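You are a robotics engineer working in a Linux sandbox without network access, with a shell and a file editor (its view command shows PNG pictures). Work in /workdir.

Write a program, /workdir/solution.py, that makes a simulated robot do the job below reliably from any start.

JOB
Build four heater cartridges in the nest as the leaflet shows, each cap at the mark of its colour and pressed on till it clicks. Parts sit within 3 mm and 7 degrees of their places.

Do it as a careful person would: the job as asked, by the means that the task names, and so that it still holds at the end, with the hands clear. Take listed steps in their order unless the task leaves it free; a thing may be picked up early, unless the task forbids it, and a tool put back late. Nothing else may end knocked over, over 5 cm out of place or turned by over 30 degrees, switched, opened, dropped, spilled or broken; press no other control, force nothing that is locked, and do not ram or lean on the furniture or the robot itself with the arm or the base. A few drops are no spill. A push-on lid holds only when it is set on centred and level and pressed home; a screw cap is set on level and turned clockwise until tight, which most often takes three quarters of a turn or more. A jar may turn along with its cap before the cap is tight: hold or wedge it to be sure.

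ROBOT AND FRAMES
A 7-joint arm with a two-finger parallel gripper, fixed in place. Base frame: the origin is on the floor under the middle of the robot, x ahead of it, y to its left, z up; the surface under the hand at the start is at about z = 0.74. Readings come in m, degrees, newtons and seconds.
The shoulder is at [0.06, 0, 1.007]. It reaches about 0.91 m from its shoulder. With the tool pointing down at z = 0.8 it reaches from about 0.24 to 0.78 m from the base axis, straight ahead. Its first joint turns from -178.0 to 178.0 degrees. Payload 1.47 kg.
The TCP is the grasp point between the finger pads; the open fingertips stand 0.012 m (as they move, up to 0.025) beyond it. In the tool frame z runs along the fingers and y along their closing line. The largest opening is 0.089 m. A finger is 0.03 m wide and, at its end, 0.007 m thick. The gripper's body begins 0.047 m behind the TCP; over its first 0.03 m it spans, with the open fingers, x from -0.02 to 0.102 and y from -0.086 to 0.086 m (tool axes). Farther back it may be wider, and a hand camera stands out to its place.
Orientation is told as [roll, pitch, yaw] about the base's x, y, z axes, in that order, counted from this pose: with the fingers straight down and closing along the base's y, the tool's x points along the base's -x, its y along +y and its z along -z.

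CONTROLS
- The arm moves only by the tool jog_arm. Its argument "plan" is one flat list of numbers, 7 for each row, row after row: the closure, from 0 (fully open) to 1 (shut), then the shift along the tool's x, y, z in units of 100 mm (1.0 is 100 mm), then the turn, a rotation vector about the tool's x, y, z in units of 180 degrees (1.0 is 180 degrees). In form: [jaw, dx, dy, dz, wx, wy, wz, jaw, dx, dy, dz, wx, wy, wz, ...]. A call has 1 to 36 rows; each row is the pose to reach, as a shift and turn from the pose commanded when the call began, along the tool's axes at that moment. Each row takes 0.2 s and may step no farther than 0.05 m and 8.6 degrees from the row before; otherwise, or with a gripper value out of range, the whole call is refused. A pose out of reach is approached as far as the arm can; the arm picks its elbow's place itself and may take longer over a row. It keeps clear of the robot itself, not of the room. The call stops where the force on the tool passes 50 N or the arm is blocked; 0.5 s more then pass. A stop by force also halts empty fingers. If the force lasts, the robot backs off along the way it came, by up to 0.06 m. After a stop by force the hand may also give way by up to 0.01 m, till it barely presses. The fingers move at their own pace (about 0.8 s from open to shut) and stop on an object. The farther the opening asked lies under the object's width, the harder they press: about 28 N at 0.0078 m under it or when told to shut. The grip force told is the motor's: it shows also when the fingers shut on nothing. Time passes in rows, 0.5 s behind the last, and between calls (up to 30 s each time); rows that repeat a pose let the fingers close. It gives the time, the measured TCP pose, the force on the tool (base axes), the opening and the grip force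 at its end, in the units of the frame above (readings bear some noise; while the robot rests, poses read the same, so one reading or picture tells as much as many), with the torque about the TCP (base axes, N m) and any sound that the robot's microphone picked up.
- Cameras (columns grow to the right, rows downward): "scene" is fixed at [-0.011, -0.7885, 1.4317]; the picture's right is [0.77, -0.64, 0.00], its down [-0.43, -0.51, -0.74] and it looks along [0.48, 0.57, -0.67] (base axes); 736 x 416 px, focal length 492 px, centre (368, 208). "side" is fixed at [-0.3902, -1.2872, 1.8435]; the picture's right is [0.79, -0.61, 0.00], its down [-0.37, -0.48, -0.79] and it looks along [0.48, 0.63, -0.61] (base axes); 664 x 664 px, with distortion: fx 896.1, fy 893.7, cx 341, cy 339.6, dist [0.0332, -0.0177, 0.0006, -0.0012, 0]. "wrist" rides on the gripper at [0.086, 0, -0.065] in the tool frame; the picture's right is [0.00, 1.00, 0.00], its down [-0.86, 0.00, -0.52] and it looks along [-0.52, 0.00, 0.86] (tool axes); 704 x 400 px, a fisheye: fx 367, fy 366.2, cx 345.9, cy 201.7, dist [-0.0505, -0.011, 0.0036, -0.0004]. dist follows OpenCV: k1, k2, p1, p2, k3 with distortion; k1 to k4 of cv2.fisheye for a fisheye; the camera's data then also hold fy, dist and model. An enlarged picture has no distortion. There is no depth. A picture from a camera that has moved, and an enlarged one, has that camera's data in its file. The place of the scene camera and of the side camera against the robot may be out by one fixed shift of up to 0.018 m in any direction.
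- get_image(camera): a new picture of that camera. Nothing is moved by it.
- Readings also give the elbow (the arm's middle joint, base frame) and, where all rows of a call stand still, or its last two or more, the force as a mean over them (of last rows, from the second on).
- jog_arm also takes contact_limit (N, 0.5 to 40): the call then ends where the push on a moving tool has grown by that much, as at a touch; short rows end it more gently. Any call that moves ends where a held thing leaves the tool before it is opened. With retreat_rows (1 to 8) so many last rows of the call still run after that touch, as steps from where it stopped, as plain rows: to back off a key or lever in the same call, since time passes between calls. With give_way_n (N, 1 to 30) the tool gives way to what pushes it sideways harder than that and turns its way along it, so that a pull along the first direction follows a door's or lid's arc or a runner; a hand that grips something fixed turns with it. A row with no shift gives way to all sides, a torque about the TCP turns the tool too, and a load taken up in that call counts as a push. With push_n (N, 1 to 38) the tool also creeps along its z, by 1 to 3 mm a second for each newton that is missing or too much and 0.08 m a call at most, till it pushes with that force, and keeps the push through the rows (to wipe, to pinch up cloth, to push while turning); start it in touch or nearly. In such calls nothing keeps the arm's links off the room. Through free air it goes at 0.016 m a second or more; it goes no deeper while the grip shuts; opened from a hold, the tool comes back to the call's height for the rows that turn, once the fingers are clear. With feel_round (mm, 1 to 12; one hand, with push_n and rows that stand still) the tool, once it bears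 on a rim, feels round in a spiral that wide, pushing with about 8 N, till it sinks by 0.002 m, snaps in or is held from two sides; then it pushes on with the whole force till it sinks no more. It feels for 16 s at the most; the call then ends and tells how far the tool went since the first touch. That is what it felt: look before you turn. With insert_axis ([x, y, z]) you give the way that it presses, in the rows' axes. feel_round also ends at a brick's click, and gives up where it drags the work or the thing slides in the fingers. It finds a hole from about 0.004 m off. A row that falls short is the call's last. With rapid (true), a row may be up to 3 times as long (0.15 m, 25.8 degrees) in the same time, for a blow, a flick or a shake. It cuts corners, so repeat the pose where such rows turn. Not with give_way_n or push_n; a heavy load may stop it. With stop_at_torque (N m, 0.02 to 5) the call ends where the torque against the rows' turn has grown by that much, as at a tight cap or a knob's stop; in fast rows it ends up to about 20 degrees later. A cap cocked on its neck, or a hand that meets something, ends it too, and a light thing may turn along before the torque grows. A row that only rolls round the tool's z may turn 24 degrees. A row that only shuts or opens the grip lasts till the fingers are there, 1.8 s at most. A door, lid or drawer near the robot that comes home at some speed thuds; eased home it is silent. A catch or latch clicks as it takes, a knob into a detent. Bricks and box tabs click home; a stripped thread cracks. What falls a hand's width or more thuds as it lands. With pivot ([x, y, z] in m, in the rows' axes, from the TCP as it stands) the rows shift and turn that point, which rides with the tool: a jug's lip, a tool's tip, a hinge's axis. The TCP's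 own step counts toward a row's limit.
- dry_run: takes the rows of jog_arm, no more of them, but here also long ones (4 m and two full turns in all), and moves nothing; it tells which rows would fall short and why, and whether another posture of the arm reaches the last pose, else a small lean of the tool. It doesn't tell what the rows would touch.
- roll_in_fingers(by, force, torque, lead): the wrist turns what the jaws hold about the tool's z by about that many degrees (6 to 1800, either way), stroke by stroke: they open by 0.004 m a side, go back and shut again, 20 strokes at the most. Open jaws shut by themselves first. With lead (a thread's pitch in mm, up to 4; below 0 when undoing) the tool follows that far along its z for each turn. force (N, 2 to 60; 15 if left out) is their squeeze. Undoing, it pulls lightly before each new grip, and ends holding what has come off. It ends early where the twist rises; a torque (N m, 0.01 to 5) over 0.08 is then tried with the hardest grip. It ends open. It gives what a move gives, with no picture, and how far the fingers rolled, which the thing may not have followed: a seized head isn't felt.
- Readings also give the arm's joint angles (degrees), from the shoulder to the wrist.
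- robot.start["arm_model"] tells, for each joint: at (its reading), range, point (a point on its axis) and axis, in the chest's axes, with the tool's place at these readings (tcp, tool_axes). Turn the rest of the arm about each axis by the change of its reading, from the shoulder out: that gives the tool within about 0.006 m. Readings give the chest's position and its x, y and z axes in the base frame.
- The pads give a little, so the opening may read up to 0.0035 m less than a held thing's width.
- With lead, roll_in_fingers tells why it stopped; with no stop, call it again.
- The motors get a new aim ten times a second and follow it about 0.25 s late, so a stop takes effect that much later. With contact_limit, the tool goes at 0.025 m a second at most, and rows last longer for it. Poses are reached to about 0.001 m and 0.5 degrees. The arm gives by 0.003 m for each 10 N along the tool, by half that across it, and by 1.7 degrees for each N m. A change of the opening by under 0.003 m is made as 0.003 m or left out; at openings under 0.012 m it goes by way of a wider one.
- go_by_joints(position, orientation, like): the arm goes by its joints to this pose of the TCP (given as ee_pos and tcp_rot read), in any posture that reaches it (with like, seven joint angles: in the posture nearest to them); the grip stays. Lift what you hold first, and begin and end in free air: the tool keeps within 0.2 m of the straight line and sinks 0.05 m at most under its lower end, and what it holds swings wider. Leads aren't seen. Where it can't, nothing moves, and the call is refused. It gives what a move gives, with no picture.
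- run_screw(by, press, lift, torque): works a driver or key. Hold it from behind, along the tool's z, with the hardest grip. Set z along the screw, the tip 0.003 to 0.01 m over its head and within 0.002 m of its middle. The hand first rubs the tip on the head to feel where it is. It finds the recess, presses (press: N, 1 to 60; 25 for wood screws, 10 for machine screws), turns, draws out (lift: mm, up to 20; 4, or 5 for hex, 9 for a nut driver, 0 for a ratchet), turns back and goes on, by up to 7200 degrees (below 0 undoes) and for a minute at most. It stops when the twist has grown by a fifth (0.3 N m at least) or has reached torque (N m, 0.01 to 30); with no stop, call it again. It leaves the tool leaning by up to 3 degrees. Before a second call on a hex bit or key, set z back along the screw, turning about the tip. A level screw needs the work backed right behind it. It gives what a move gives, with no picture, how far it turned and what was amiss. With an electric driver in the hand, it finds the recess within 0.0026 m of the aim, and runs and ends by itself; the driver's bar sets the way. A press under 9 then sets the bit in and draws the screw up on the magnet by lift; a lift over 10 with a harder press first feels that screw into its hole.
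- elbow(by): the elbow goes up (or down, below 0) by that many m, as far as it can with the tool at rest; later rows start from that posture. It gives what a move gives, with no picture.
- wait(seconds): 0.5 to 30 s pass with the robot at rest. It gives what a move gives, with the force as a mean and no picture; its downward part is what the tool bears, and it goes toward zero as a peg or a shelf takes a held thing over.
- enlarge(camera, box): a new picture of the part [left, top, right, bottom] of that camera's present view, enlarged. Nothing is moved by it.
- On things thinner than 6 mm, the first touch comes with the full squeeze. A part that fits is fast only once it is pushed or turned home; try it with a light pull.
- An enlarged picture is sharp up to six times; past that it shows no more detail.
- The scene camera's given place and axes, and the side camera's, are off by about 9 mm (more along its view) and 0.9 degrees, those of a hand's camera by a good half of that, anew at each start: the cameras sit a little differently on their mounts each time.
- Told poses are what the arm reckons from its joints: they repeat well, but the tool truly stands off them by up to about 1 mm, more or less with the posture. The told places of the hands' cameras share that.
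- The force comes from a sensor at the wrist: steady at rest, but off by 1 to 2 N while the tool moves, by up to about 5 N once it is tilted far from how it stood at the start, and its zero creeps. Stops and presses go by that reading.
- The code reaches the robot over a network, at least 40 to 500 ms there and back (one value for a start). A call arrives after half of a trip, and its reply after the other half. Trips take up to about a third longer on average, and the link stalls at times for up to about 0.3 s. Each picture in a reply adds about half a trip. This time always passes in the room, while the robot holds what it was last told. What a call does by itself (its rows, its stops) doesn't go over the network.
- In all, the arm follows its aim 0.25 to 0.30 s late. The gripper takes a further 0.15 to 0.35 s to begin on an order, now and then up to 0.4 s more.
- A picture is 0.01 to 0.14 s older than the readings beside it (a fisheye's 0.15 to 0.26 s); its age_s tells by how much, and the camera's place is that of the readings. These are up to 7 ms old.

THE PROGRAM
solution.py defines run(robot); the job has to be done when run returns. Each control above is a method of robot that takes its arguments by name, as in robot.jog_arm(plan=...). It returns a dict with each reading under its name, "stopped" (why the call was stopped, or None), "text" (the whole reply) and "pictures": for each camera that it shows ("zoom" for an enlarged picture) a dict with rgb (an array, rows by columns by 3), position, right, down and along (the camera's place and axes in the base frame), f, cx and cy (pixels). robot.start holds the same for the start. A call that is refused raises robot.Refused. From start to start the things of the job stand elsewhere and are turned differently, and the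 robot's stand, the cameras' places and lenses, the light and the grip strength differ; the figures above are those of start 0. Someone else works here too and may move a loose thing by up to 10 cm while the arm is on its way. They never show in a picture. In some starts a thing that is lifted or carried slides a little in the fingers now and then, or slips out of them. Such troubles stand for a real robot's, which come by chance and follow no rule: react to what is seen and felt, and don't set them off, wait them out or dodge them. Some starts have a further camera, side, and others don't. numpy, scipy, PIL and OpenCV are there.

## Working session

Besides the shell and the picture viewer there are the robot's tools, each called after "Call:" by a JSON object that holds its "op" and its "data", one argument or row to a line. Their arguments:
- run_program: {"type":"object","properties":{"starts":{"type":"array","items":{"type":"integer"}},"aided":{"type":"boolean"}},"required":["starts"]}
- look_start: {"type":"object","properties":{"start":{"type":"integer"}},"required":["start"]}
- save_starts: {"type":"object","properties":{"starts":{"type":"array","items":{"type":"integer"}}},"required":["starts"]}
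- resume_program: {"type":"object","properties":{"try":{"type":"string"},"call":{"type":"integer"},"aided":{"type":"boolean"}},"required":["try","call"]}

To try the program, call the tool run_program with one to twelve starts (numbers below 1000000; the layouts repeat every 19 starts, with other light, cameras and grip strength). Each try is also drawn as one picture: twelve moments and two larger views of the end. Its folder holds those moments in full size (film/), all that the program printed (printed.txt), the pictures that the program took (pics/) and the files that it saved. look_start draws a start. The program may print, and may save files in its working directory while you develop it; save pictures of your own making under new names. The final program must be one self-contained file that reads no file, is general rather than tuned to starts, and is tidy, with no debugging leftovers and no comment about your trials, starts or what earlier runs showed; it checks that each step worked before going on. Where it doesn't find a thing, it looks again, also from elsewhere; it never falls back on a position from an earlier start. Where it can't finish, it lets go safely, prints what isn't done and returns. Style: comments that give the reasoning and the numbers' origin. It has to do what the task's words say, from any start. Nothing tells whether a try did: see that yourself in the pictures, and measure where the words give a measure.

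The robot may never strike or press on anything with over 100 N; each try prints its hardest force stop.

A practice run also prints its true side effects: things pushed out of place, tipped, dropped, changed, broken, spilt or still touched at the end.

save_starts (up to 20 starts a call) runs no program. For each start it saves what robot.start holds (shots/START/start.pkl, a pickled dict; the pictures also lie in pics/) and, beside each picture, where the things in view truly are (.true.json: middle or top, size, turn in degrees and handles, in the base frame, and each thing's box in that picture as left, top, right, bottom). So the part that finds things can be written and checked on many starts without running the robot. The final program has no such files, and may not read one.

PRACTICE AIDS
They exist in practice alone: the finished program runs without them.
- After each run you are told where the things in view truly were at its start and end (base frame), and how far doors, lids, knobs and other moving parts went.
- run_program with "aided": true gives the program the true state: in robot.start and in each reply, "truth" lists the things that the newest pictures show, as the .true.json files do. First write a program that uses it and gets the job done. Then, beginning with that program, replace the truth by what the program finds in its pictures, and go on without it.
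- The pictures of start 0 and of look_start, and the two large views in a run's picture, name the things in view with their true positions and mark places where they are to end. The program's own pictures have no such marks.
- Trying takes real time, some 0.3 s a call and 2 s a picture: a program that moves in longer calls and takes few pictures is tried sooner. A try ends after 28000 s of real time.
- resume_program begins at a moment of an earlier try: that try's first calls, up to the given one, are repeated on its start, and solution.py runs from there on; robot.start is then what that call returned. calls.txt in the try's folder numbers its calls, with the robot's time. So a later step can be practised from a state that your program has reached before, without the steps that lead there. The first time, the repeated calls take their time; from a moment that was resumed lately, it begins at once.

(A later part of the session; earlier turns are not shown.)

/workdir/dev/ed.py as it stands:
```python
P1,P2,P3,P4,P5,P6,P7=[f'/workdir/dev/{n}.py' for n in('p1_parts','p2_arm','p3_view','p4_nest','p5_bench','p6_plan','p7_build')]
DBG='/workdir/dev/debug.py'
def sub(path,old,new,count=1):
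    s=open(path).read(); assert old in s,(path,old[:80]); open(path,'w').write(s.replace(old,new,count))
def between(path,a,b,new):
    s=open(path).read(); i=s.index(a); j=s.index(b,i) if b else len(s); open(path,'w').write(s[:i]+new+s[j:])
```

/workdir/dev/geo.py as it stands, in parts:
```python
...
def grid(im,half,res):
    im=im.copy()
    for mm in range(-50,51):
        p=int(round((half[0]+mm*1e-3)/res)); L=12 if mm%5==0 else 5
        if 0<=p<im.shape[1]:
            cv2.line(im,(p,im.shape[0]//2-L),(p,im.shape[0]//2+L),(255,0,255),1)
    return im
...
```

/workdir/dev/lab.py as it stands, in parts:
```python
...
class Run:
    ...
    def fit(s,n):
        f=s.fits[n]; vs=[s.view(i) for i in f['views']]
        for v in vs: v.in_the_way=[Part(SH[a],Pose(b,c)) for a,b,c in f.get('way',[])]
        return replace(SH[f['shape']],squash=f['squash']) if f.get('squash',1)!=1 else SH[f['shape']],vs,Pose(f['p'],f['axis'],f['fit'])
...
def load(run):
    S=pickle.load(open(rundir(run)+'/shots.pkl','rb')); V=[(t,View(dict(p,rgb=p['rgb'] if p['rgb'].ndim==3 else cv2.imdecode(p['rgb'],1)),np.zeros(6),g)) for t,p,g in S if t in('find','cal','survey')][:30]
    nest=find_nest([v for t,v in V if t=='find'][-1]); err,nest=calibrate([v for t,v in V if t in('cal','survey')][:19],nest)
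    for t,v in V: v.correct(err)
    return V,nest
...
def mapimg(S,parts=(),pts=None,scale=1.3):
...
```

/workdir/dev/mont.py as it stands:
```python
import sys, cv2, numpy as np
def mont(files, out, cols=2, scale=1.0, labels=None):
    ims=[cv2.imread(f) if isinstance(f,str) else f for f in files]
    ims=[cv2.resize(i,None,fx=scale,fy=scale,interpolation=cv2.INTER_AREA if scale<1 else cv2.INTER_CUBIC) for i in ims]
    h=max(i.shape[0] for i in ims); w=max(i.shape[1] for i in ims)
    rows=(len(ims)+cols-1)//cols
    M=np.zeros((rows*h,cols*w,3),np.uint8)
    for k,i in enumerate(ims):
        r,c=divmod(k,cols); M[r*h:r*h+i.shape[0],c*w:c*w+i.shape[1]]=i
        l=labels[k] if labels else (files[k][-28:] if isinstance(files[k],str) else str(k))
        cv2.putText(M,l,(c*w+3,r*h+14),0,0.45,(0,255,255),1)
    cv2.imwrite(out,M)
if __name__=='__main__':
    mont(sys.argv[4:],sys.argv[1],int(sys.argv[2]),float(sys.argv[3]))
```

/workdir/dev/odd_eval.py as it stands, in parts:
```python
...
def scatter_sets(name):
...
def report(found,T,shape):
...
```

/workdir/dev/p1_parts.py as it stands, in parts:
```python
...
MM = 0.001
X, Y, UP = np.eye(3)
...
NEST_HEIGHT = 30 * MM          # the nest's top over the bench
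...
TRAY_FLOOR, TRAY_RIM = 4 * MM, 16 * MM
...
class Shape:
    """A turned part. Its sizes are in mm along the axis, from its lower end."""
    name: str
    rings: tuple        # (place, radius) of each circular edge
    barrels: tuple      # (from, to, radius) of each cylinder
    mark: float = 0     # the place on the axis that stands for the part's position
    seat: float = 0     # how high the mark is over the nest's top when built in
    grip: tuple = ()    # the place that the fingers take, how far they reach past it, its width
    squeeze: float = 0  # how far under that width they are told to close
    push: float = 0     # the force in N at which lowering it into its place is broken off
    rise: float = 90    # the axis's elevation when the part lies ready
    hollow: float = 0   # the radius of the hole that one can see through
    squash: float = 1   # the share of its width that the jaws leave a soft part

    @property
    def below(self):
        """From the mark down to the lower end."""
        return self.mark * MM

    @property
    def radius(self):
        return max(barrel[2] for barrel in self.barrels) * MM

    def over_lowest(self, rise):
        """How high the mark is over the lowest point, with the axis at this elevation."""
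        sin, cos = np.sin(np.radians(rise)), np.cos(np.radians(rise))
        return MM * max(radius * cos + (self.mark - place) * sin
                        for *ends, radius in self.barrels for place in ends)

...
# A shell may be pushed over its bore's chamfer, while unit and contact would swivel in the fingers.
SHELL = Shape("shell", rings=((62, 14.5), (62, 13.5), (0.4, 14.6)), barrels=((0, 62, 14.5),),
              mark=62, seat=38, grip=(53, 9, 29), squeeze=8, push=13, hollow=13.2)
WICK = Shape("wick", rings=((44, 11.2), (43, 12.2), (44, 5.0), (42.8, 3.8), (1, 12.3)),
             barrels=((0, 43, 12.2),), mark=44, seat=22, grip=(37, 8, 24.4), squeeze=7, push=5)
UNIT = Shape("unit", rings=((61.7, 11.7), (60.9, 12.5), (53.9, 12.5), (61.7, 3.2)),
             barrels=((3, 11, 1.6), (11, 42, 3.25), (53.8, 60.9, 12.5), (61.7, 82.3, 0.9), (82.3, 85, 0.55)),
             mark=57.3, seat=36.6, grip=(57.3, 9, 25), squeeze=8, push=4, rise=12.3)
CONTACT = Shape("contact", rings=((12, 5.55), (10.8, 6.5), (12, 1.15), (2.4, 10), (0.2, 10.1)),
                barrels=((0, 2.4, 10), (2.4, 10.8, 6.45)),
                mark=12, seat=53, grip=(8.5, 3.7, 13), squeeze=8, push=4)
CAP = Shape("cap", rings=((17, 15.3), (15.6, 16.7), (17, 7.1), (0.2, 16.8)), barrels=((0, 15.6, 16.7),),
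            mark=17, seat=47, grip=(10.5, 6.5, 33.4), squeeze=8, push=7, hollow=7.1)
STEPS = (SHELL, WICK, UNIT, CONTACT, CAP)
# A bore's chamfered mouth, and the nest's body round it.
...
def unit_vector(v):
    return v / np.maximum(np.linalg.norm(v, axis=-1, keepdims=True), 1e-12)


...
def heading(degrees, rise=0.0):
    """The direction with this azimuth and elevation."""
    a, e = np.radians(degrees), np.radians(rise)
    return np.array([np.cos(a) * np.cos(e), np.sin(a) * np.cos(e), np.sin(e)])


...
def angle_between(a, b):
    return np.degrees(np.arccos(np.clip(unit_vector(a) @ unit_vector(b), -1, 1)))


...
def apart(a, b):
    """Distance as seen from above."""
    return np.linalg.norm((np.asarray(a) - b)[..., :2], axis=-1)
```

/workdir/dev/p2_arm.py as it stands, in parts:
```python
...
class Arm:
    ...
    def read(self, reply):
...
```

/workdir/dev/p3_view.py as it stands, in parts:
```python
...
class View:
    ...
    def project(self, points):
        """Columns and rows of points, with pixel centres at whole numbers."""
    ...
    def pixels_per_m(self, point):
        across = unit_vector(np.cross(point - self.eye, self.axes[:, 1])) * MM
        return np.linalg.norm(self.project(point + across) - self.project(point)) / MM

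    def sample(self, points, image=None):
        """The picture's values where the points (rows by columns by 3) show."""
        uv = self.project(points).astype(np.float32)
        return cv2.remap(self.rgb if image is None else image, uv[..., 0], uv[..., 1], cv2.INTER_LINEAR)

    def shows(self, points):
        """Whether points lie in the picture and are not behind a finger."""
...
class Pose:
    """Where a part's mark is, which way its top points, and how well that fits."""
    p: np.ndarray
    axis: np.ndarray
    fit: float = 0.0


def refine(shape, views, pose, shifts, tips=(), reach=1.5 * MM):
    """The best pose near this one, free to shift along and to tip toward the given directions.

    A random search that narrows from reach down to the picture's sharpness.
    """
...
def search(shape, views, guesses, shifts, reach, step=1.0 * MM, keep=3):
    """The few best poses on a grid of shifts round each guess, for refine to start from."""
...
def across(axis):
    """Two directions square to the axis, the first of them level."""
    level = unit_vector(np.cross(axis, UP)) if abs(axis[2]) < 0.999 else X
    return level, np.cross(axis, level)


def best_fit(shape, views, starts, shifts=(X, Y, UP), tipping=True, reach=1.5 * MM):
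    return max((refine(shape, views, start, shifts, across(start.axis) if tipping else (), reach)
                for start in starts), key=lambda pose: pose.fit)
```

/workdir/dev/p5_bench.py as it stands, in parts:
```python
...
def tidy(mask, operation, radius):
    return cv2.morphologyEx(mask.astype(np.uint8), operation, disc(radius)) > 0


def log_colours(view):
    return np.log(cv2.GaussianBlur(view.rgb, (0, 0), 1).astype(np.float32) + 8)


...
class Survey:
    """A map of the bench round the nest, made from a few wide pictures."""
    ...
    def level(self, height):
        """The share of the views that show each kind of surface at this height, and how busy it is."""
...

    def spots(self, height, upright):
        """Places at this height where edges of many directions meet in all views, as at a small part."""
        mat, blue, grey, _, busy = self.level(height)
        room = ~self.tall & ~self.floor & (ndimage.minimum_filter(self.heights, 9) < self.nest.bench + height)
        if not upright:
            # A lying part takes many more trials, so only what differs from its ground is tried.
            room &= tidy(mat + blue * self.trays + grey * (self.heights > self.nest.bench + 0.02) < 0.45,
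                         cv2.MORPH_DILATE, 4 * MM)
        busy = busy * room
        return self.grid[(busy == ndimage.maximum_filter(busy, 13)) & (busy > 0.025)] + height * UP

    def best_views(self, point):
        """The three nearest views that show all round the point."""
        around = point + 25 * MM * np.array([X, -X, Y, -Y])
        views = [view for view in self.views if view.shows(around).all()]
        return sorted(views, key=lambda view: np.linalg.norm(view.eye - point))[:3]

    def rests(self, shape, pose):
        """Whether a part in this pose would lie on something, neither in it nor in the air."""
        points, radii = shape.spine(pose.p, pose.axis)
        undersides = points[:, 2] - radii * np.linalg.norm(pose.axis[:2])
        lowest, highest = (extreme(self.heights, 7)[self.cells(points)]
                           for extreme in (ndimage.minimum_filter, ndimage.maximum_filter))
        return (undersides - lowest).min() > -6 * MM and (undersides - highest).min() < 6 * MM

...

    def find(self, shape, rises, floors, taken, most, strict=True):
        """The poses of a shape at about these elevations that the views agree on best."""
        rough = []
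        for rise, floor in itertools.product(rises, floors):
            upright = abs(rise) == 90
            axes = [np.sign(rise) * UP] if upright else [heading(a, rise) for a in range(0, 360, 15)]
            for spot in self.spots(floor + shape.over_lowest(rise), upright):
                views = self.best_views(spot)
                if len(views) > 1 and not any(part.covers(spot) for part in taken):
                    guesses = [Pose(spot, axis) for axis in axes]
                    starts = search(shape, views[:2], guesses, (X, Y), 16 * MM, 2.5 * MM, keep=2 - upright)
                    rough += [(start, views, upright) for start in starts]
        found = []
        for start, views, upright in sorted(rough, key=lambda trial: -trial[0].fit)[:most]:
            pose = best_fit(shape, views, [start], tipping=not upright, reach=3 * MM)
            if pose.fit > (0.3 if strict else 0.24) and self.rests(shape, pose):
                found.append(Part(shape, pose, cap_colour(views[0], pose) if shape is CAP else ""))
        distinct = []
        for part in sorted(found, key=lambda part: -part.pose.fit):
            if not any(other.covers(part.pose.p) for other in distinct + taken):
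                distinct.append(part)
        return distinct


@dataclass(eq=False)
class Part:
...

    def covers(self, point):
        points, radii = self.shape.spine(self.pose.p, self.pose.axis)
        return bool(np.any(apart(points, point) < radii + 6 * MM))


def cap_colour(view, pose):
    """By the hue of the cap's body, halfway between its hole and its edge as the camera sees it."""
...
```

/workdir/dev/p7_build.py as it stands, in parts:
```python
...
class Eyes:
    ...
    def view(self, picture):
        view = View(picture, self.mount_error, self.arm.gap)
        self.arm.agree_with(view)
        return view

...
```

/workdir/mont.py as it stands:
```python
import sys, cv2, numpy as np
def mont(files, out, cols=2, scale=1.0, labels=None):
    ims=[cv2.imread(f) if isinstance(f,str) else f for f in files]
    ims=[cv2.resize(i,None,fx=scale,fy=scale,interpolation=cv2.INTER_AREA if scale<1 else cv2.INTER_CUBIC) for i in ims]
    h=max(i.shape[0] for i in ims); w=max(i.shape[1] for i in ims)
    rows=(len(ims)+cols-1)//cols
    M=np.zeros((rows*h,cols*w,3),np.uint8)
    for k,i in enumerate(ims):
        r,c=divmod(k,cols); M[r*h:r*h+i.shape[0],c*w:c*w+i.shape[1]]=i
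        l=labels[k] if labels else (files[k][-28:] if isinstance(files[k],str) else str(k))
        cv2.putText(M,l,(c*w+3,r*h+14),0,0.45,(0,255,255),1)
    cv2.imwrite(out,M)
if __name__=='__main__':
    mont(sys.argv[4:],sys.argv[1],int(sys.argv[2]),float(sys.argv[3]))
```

View /tmp/a.png

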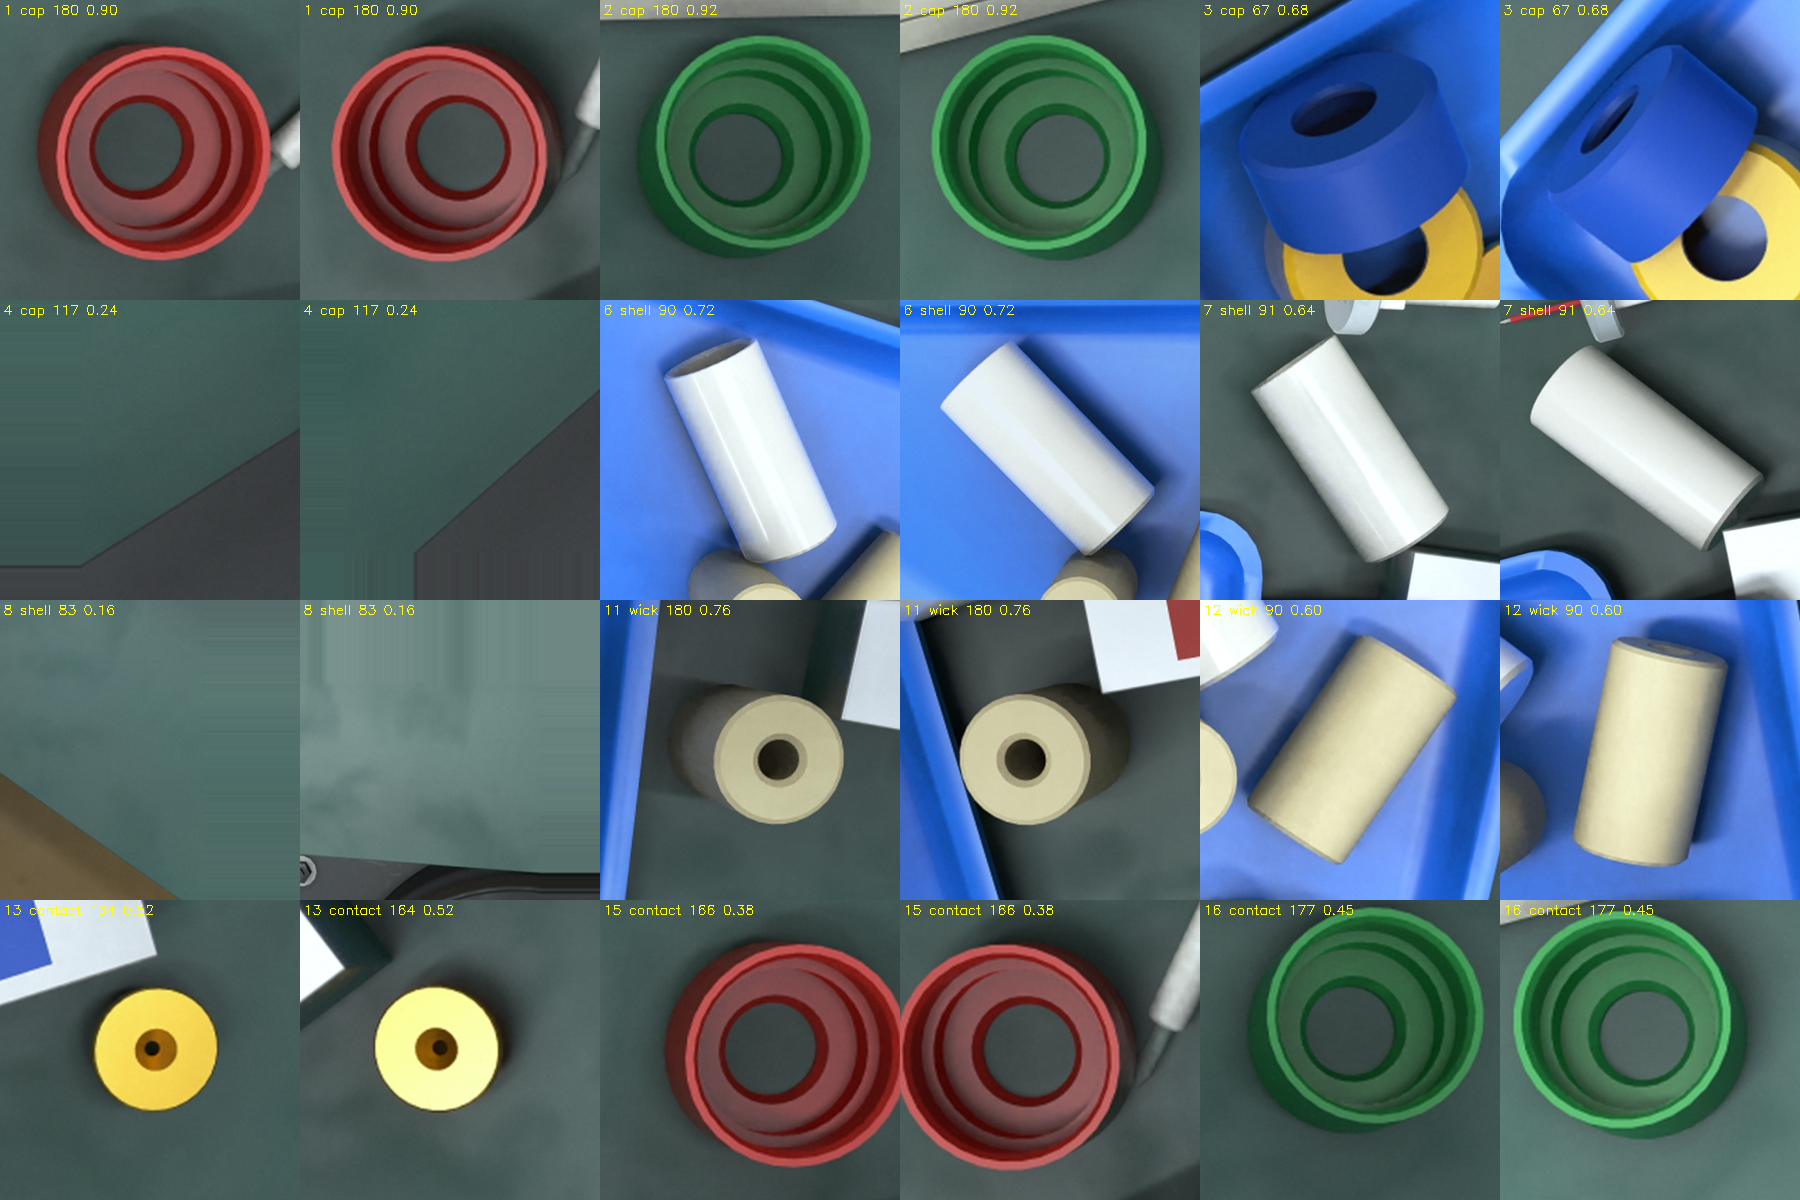

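```bash
cd /workdir && rm -f /tmp/a.png; cat > /tmp/t.py <<'E'
exec(open('dev/lab.py').read())
def ratio(v,pose,place=0):
    a,b=across(pose.axis); t=np.linspace(0,2*np.pi,72,endpoint=False)[None,:,None]; ring=np.cos(t)*a+np.sin(t)*b
    p=pose.p-place*MM*pose.axis
    f=lambda rs: np.concatenate([v.sample(p+r*MM*ring).mean(-1)[v.shows(p+r*MM*ring)] for r in rs])
    return np.median(f((2,5,8,11))),np.median(f((14,)))
ims=[];lab=[]
for name in ('014_start1','014_start6','015_start8','015_start15','015_start17','015_start3','018_start9'):
    r=Run(name); out=[]; k=0
    for n,f in r.fits.items():
        if f['shape']=='shell' and f['tag'] in('pick','seated','inspect','held') and f['fit']>.6:
            sh,vs,pose=r.fit(n)
            for v in vs:
                i,o=ratio(v,pose); out.append(f"{f['tag'][0]}{i:.0f}/{o:.0f}")
                if k<3 and name in('014_start6','015_start8','018_start9','015_start17'):
                    k+=1; c=v.project(pose.p); h=int(v.pixels_per_m(pose.p)*0.022)
                    ims.append(cv2.resize(cv2.getRectSubPix(v.rgb[...,::-1].copy(),(2*h,2*h),(float(c[0]),float(c[1]))),(260,260))); lab.append(f['tag'])
    print(name,*out)
mont(ims,'/tmp/a.png',6,1.0,lab)
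E
python3 /tmp/t.py
```

```text
014_start1 p61/170 h46/75 h55/93 s60/164 p59/151 h48/78 h51/86 s52/146 p63/164 h43/77 h52/93 s56/149 p58/158 h46/81 h50/83 h47/86 h54/90 s54/149
014_start6 p75/160 h43/64 h53/77 s56/156 p69/165 h43/68 h48/77 s66/174 p66/160 h46/73 h47/78 h41/69 h46/82 s60/153 p74/186 h46/78 h50/87 s59/144
015_start8 p70/182 h58/101 h55/97 s56/166 p73/193 h53/85 h58/95 s58/166 p72/191 h50/87 h57/100 s60/171 p76/202 h55/97 h66/114 s56/158
015_start15 p73/172 h57/89 h66/105 s65/171 p67/163 h53/90 h62/104 s60/185 p72/176 h52/87 h73/121 s67/173 p70/170 h63/107 h59/107 s56/154
015_start17 p62/168 h40/81 h64/116 s51/164 p55/154 h44/77 h55/99 s53/162 p55/144 h45/79 h55/100 s56/167 p53/143 h50/93 h46/88 s48/141
015_start3 p64/162 h46/82 h50/83 s57/185 p63/158 h47/78 h47/76 s58/177 p66/166 h39/72 h52/90 s59/177 p59/149 h44/82 h52/95 s54/162
018_start9 i148/255 i133/254 i99/128 i238/223 i240/121 i49/82
```

View /tmp/a.png

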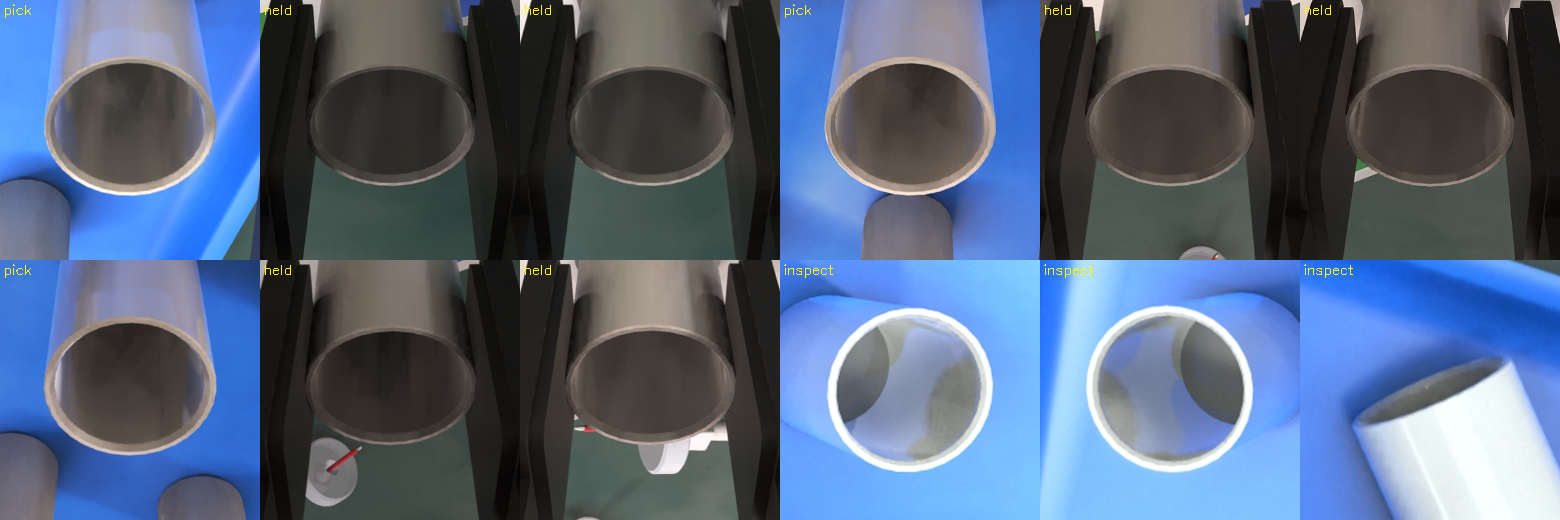

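```bash
cd /workdir && cp -r dev /tmp/dev_backup_016 && cat > /tmp/e.py <<'E'
exec(open('dev/ed.py').read())
sub(P1,'''    grip: tuple = ()    # the place that the fingers take, how far they reach past it, its width
''','''    grips: tuple = ()   # (place that the fingers take, how far they reach past it, its width); the usual one first
''')
sub(P1,'''    rise: float = 90    # the axis's elevation when the part lies ready
''','''    rise: float = 90    # the axis's elevation when the part lies ready
    toppled: float = 0  # and when it lies on its side
''')
sub(P1,'''    @property
    def radius(self):''','''    @property
    def to_middle(self):
        """From the mark down to the middle."""
        return self.below - max(barrel[1] for barrel in self.barrels) * MM / 2

    @property
    def radius(self):''')
between(P1,'SHELL = Shape(','STEPS = ','''SHELL = Shape("shell", rings=((62, 14.5), (62, 13.5), (0.4, 14.6)), barrels=((0, 62, 14.5),),
              mark=62, seat=38, grips=((53, 9, 29), (31, 9, 29), (9, 9, 29)), squeeze=8, push=13, hollow=13.2)
WICK = Shape("wick", rings=((44, 11.2), (43, 12.2), (44, 5.0), (42.8, 3.8), (1, 12.3), (0, 5.0), (1.2, 3.8)),
             barrels=((0, 43, 12.2),), mark=44, seat=22, grips=((37, 8, 24.4), (24, 8, 24.4)), squeeze=7, push=5)
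UNIT = Shape("unit", rings=((61.7, 11.7), (60.9, 12.5), (53.9, 12.5), (61.7, 3.2)),
             barrels=((3, 11, 1.6), (11, 42, 3.25), (53.8, 60.9, 12.5), (61.7, 82.3, 0.9), (82.3, 85, 0.55)),
             mark=57.3, seat=36.6, grips=((57.3, 9, 25),), squeeze=8, push=4, rise=12.3, toppled=12.3)
CONTACT = Shape("contact", rings=((12, 5.55), (10.8, 6.5), (12, 1.15), (2.4, 10), (0.2, 10.1), (0, 3.5)),
                barrels=((0, 2.4, 10), (2.4, 10.8, 6.45)), mark=12, seat=53,
                grips=((8.5, 3.7, 13), (1.2, 5, 20)), squeeze=8, push=4, toppled=-22)
CAP = Shape("cap", rings=((17, 15.3), (15.6, 16.7), (17, 7.1), (0.2, 16.8), (0, 15.2)), barrels=((0, 15.6, 16.7),),
            mark=17, seat=47, grips=((10.5, 6.5, 33.4), (5, 6.5, 33.4)), squeeze=8, push=7, hollow=7.1)
''')
sub(P3,'''    fit: float = 0.0


def refine''','''    fit: float = 0.0

    def end_for_end(self, shape):
        return Pose(self.p - 2 * shape.to_middle * self.axis, -self.axis, self.fit)


def refine''')
s=open(P3).read().rstrip('\n')+'''


def any_pose(shape, views, middle):
    """The best pose with the shape's middle near this point, whichever way it points. Each view
    is searched alone, as that needs no height; the other then tells how far along the sight it is."""
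    axes = [heading(a, rise) for rise in range(-90, 91, 15)
            for a in np.arange(0, 360, 14 / (np.cos(np.radians(rise)) + 0.01))]
    guesses = [Pose(middle + shape.to_middle * axis, axis) for axis in axes]
    step = max(shape.radius / 5, 2 * MM)
    starts = [start for view in views for rough in search(shape, [view], guesses, (X, Y), 11 * step, step, keep=8)
              for start in search(shape, views, [rough], [unit_vector(view.eye - rough.p)], 50 * MM, 2 * MM, keep=1)]
    return best_fit(shape, views, sorted(starts, key=lambda pose: -pose.fit)[:10], reach=4 * MM)
'''
open(P3,'w').write(s)
between(P5,'    def spots(self','    def best_views','''    def spots(self, floor, height, upright):
        """Places over such a floor where edges of many directions meet in all views, as at a small part."""
        mat, blue, grey, _, busy = self.level(floor + height)
        lowest, highest = (extreme(self.heights, 13) - self.nest.bench
                           for extreme in (ndimage.minimum_filter, ndimage.maximum_filter))
        room = ~self.tall & ~self.floor & (lowest < floor + height) & (highest > floor - TRAY_RIM)
        if not upright:
            # A lying part takes many more trials, so only what differs from its ground is tried.
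            ground = mat + grey * (self.heights > self.nest.bench + 0.02) + blue * self.trays * (busy < 0.06)
            room &= tidy(ground < 0.45, cv2.MORPH_DILATE, 4 * MM)
        busy = busy * room
        return self.grid[(busy == ndimage.maximum_filter(busy, 13)) & (busy > 0.025)] + (floor + height) * UP

''')
between(P5,'    def find(self','@dataclass(eq=False)','''    def find(self, shape, rises, floors, taken, least_fit):
        """The poses of a shape at about these elevations that the views agree on best."""
        rough = []
        for rise, floor in itertools.product(rises, floors):
            upright = abs(rise) == 90
            axes = [np.sign(rise) * UP] if upright else [heading(a, rise) for a in range(0, 360, 15)]
            for spot in self.spots(floor, shape.over_lowest(rise), upright):
                views = self.best_views(spot)
                if len(views) > 1 and not any(part.covers(spot) for part in taken):
                    guesses = [Pose(spot, axis) for axis in axes]
                    starts = search(shape, views[:2], guesses, (X, Y), 16 * MM, 2.5 * MM, keep=2 - upright)
                    rough += [(start, views, upright) for start in starts]
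        found, tried = [], []
        for start, views, upright in sorted(rough, key=lambda trial: -trial[0].fit):
            # At most three trials to a place, so that one thing doesn't use them all up.
            if len(tried) < 20 + 4 * len(rises) and sum(apart(start.p, p) < 20 * MM for p in tried) < 3:
                tried.append(start.p)
                pose = best_fit(shape, views, [start], tipping=not upright, reach=3 * MM)
                if pose.fit > least_fit and self.rests(shape, pose):
                    found.append(Part(shape, pose, cap_colour(views[0], pose) if shape is CAP else ""))
        distinct = []
        for part in sorted(found, key=lambda part: -part.pose.fit):
            if not any(other.covers(part.middle) for other in distinct + taken):
                distinct.append(part)
        return distinct

    def ready_parts(self, shape, taken):
        """Parts that lie as they were laid out. True ones fit by 0.45 to 0.8 in these wide views."""
        return self.find(shape, (90, -90) if shape in (CAP, CONTACT) else [shape.rise], [TRAY_FLOOR / 2], taken, 0.42)

    def suspects(self, shape, taken):
        """What might be a part in any other pose: toppled, upside down, leaning or on the nest."""
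        rises = (90, shape.toppled, *((-20, 35, 55) if shape is UNIT else (25, -90)))
        return self.find(shape, rises, (TRAY_FLOOR / 2, NEST_HEIGHT), taken, 0.2)


''')
sub(P5,'''    def covers(self, point):''','''    @property
    def middle(self):
        return self.pose.p - self.shape.to_middle * self.pose.axis

    def covers(self, point):''')
E
python3 /tmp/e.py; cat > /tmp/t.py <<'E'
exec(open('dev/odd_eval.py').read())
class Blob:
    def __init__(s,t): s.c=np.array(t['centre']); s.r={'shell':.02 if t['tilt'] in(0,180) else .034,'wick':.018 if t['tilt'] in(0,180) else .025,'unit':.03,'contact':.015}[t['name'].split()[1]]
    def covers(s,p): return apart(s.c,p)<s.r
for name in sys.argv[1:]:
    for shape,vs,nest,T in scatter_sets(name):
        if shape is CAP: continue
        t=time.time(); S=Survey(vs,nest)
        caps=S.find(CAP,(90,-90),[2*MM],[],0.5)
        odd=[t for t in T if shape.name in t['name'] and (t['tilt'] not in(0,78) or t['centre'][2]>0.7755)]
        f=S.suspects(shape,caps+[Blob(t) for t in T if t not in odd])
        print(name[-2:],shape.name,f'{time.time()-t:.0f}s',report(f,odd,shape),flush=True)
E
(python3 /tmp/t.py 016_start9 016_start12 > /tmp/o1 2>&1 & python3 /tmp/t.py 016_start13 016_start16 > /tmp/o2 2>&1; wait); cat /tmp/o1 /tmp/o2
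```

```text
t9 unit 41s 0.40x105 0.37x106 0.36x83 0.30x79 0.29x109 0.29x82 0.27x83  MISSED []
t9 contact 19s 0.76[180/180 1mm] 0.53x59 0.48x114 0.44x69 0.36x104 0.30x110  MISSED [(180, 0.75), (114, 0.748)]
t9 wick 18s 0.57[0/180 2mm] 0.43[77/90 3mm] 0.42x99 0.39x95 0.36x92 0.34x73  MISSED []
t9 shell 18s 0.64[89/90 2mm] 0.54[91/90 3mm] 0.35x65 0.29x95 0.27x0 0.26x68  MISSED [(46, 0.775)]
12 wick 22s 0.58[87/90 3mm] 0.55[93/90 2mm] 0.53[98/90 2mm] 0.45x69 0.41x90 0.40x80 0.28x67  MISSED []
12 unit 39s 0.30x86 0.28x83 0.24x43 0.23x35 0.22x0  MISSED []
12 contact 19s 0.45x115 0.43x62 0.42x100 0.41x114 0.36x76 0.34x114 0.32x117  MISSED [(180, 0.75)]
12 shell 22s 0.73x180 0.70x0 0.70x0 0.43x64 0.37x92 0.33x94 0.28x90 0.28x76  MISSED []
13 shell 24s 0.67[92/90 3mm] 0.58[90/90 5mm] 0.53[92/90 1mm] 0.43x94 0.32x94 0.31x88  MISSED []
13 unit 37s 0.60[46/45 3mm] 0.33x80 0.32x88 0.29x105 0.28x28 0.26x42 0.26x23 0.23x23  MISSED [(113, 0.758)]
13 wick 18s 0.30x90  MISSED [(114, 0.764)]
13 contact 16s 0.48x113 0.36x104 0.30x123 0.26x107 0.22[102/111 9mm]  MISSED [(109, 0.748)]
16 unit 37s 0.40x106 0.35x75 0.32x105 0.29x91 0.24x27 0.22x25  MISSED []
16 shell 20s 0.67[91/90 1mm] 0.56[96/90 1mm] 0.28x64 0.24x67  MISSED []
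16 contact 19s 0.41x92 0.35x109 0.32x121 0.28x110 0.22x89  MISSED [(108, 0.748), (0, 0.776)]
16 wick 21s 0.54[73/73 2mm] 0.43[75/90 3mm] 0.42x90 0.37x92 0.37x95 0.36x93 0.36x96 0.35x66 0.32x71  MISSED []
```

```bash
cd /workdir && rm -f /tmp/a.png; cat > /tmp/t.py <<'E'
exec(open('dev/odd_eval.py').read())
def change(view,before):
    now,then=log_colours(view),log_colours(before)
    then=then+np.median(now-then,axis=(0,1)); k=np.ones((3,3))
    return np.maximum(now-cv2.dilate(then,k),cv2.erode(then,k)-now).max(2)
ims=[]
for name,j in (('015_start11',2),('015_start8',2),('016_start13',1),('014_start7',1)):
    r=Run(name); V,nest=load(name); sv=r.views('survey'); A,B=sv[:11],sv[11*j:11*j+11]
    print(name,len(sv),np.round([np.linalg.norm(a.eye-b.eye)*1e3 for a,b in zip(A,B)],1),np.round([angle_between(a.axes[:,2],b.axes[:,2]) for a,b in zip(A,B)],2))
    S=Survey(B,nest)
    for v,a,L in zip(B,A,S.layers):
        c=change(v,a)>0.15
        L[...,0]=c&((L[...,0]+L[...,1]==0)|(L[...,4]>0.03)); L[...,1]=c
    S.levels={}
    m=np.dstack([S.level(0.036)[0],S.level(0.008)[1]*.3,S.level(0.008)[0]])
    ims.append(np.maximum(mapimg(S,scale=1)//3,(m[::-1]*255).astype(np.uint8)))
mont(ims,'/tmp/a.png',2,1.4,['11','8','13','7'])
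E
python3 /tmp/t.py 2>&1 | grep -v Warn
```

```text
015_start11 33 [ 6.6  4.1  8.1 11.4  4.8  7.6  8.2  8.1  2.   2.3  6.6] [0.27 0.43 0.3  1.03 0.99 0.16 0.04 0.13 1.03 1.   0.12]
015_start8 33 [ 7.8  8.3  7.3 13.6 12.1  9.9  9.4  6.5  1.8  2.6  7.1] [0.23 0.16 0.93 1.08 0.74 0.35 0.31 0.06 0.62 0.87 0.25]
016_start13 66 [10.   6.6  8.9 12.5  7.5  7.5  3.2  7.5  4.1  2.8  9.3] [0.3  0.2  0.09 0.86 0.93 0.2  0.87 0.34 0.5  0.64 0.22]
014_start7 55 [ 5.7  6.5  6.3 10.4  8.   3.7  6.7  5.9  2.4  2.9  7.5] [0.35 0.13 0.34 0.5  1.02 1.02 0.15 0.31 1.02 1.02 0.26]
```

```bash
cd /workdir && rm -f /tmp/a.png; sed -i 's/A,B=sv\[:11\],sv/A,B=sv[11:22],sv/; s/(.016_start13.,1),(.014_start7.,1)/("016_start13",5),("014_start7",2)/' /tmp/t.py; python3 /tmp/t.py 2>&1 | grep -v Warn
```

```text
015_start11 33 [2.2 1.8 0.2 1.  1.8 0.9 0.5 0.7 1.  1.9 0.5] [0.36 0.2  0.19 0.38 0.1  0.1  0.35 0.15 0.03 0.45 0.21]
015_start8 33 [1.3 3.1 0.4 1.3 1.1 1.4 2.2 1.4 0.9 0.7 1. ] [0.09 0.34 0.07 0.27 0.19 0.35 0.18 0.2  0.25 0.37 0.19]
016_start13 66 [0.7 0.4 0.5 0.9 1.3 1.  2.1 1.  0.5 1.5 0.3] [0.29 0.15 0.27 0.19 0.2  0.35 0.26 0.33 0.22 0.05 0.29]
014_start7 55 [0.9 3.1 0.7 1.5 1.8 1.6 1.7 1.6 1.  2.  0.9] [0.13 0.53 0.35 0.12 0.24 0.03 0.1  0.39 0.16 0.1  0.18]
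```

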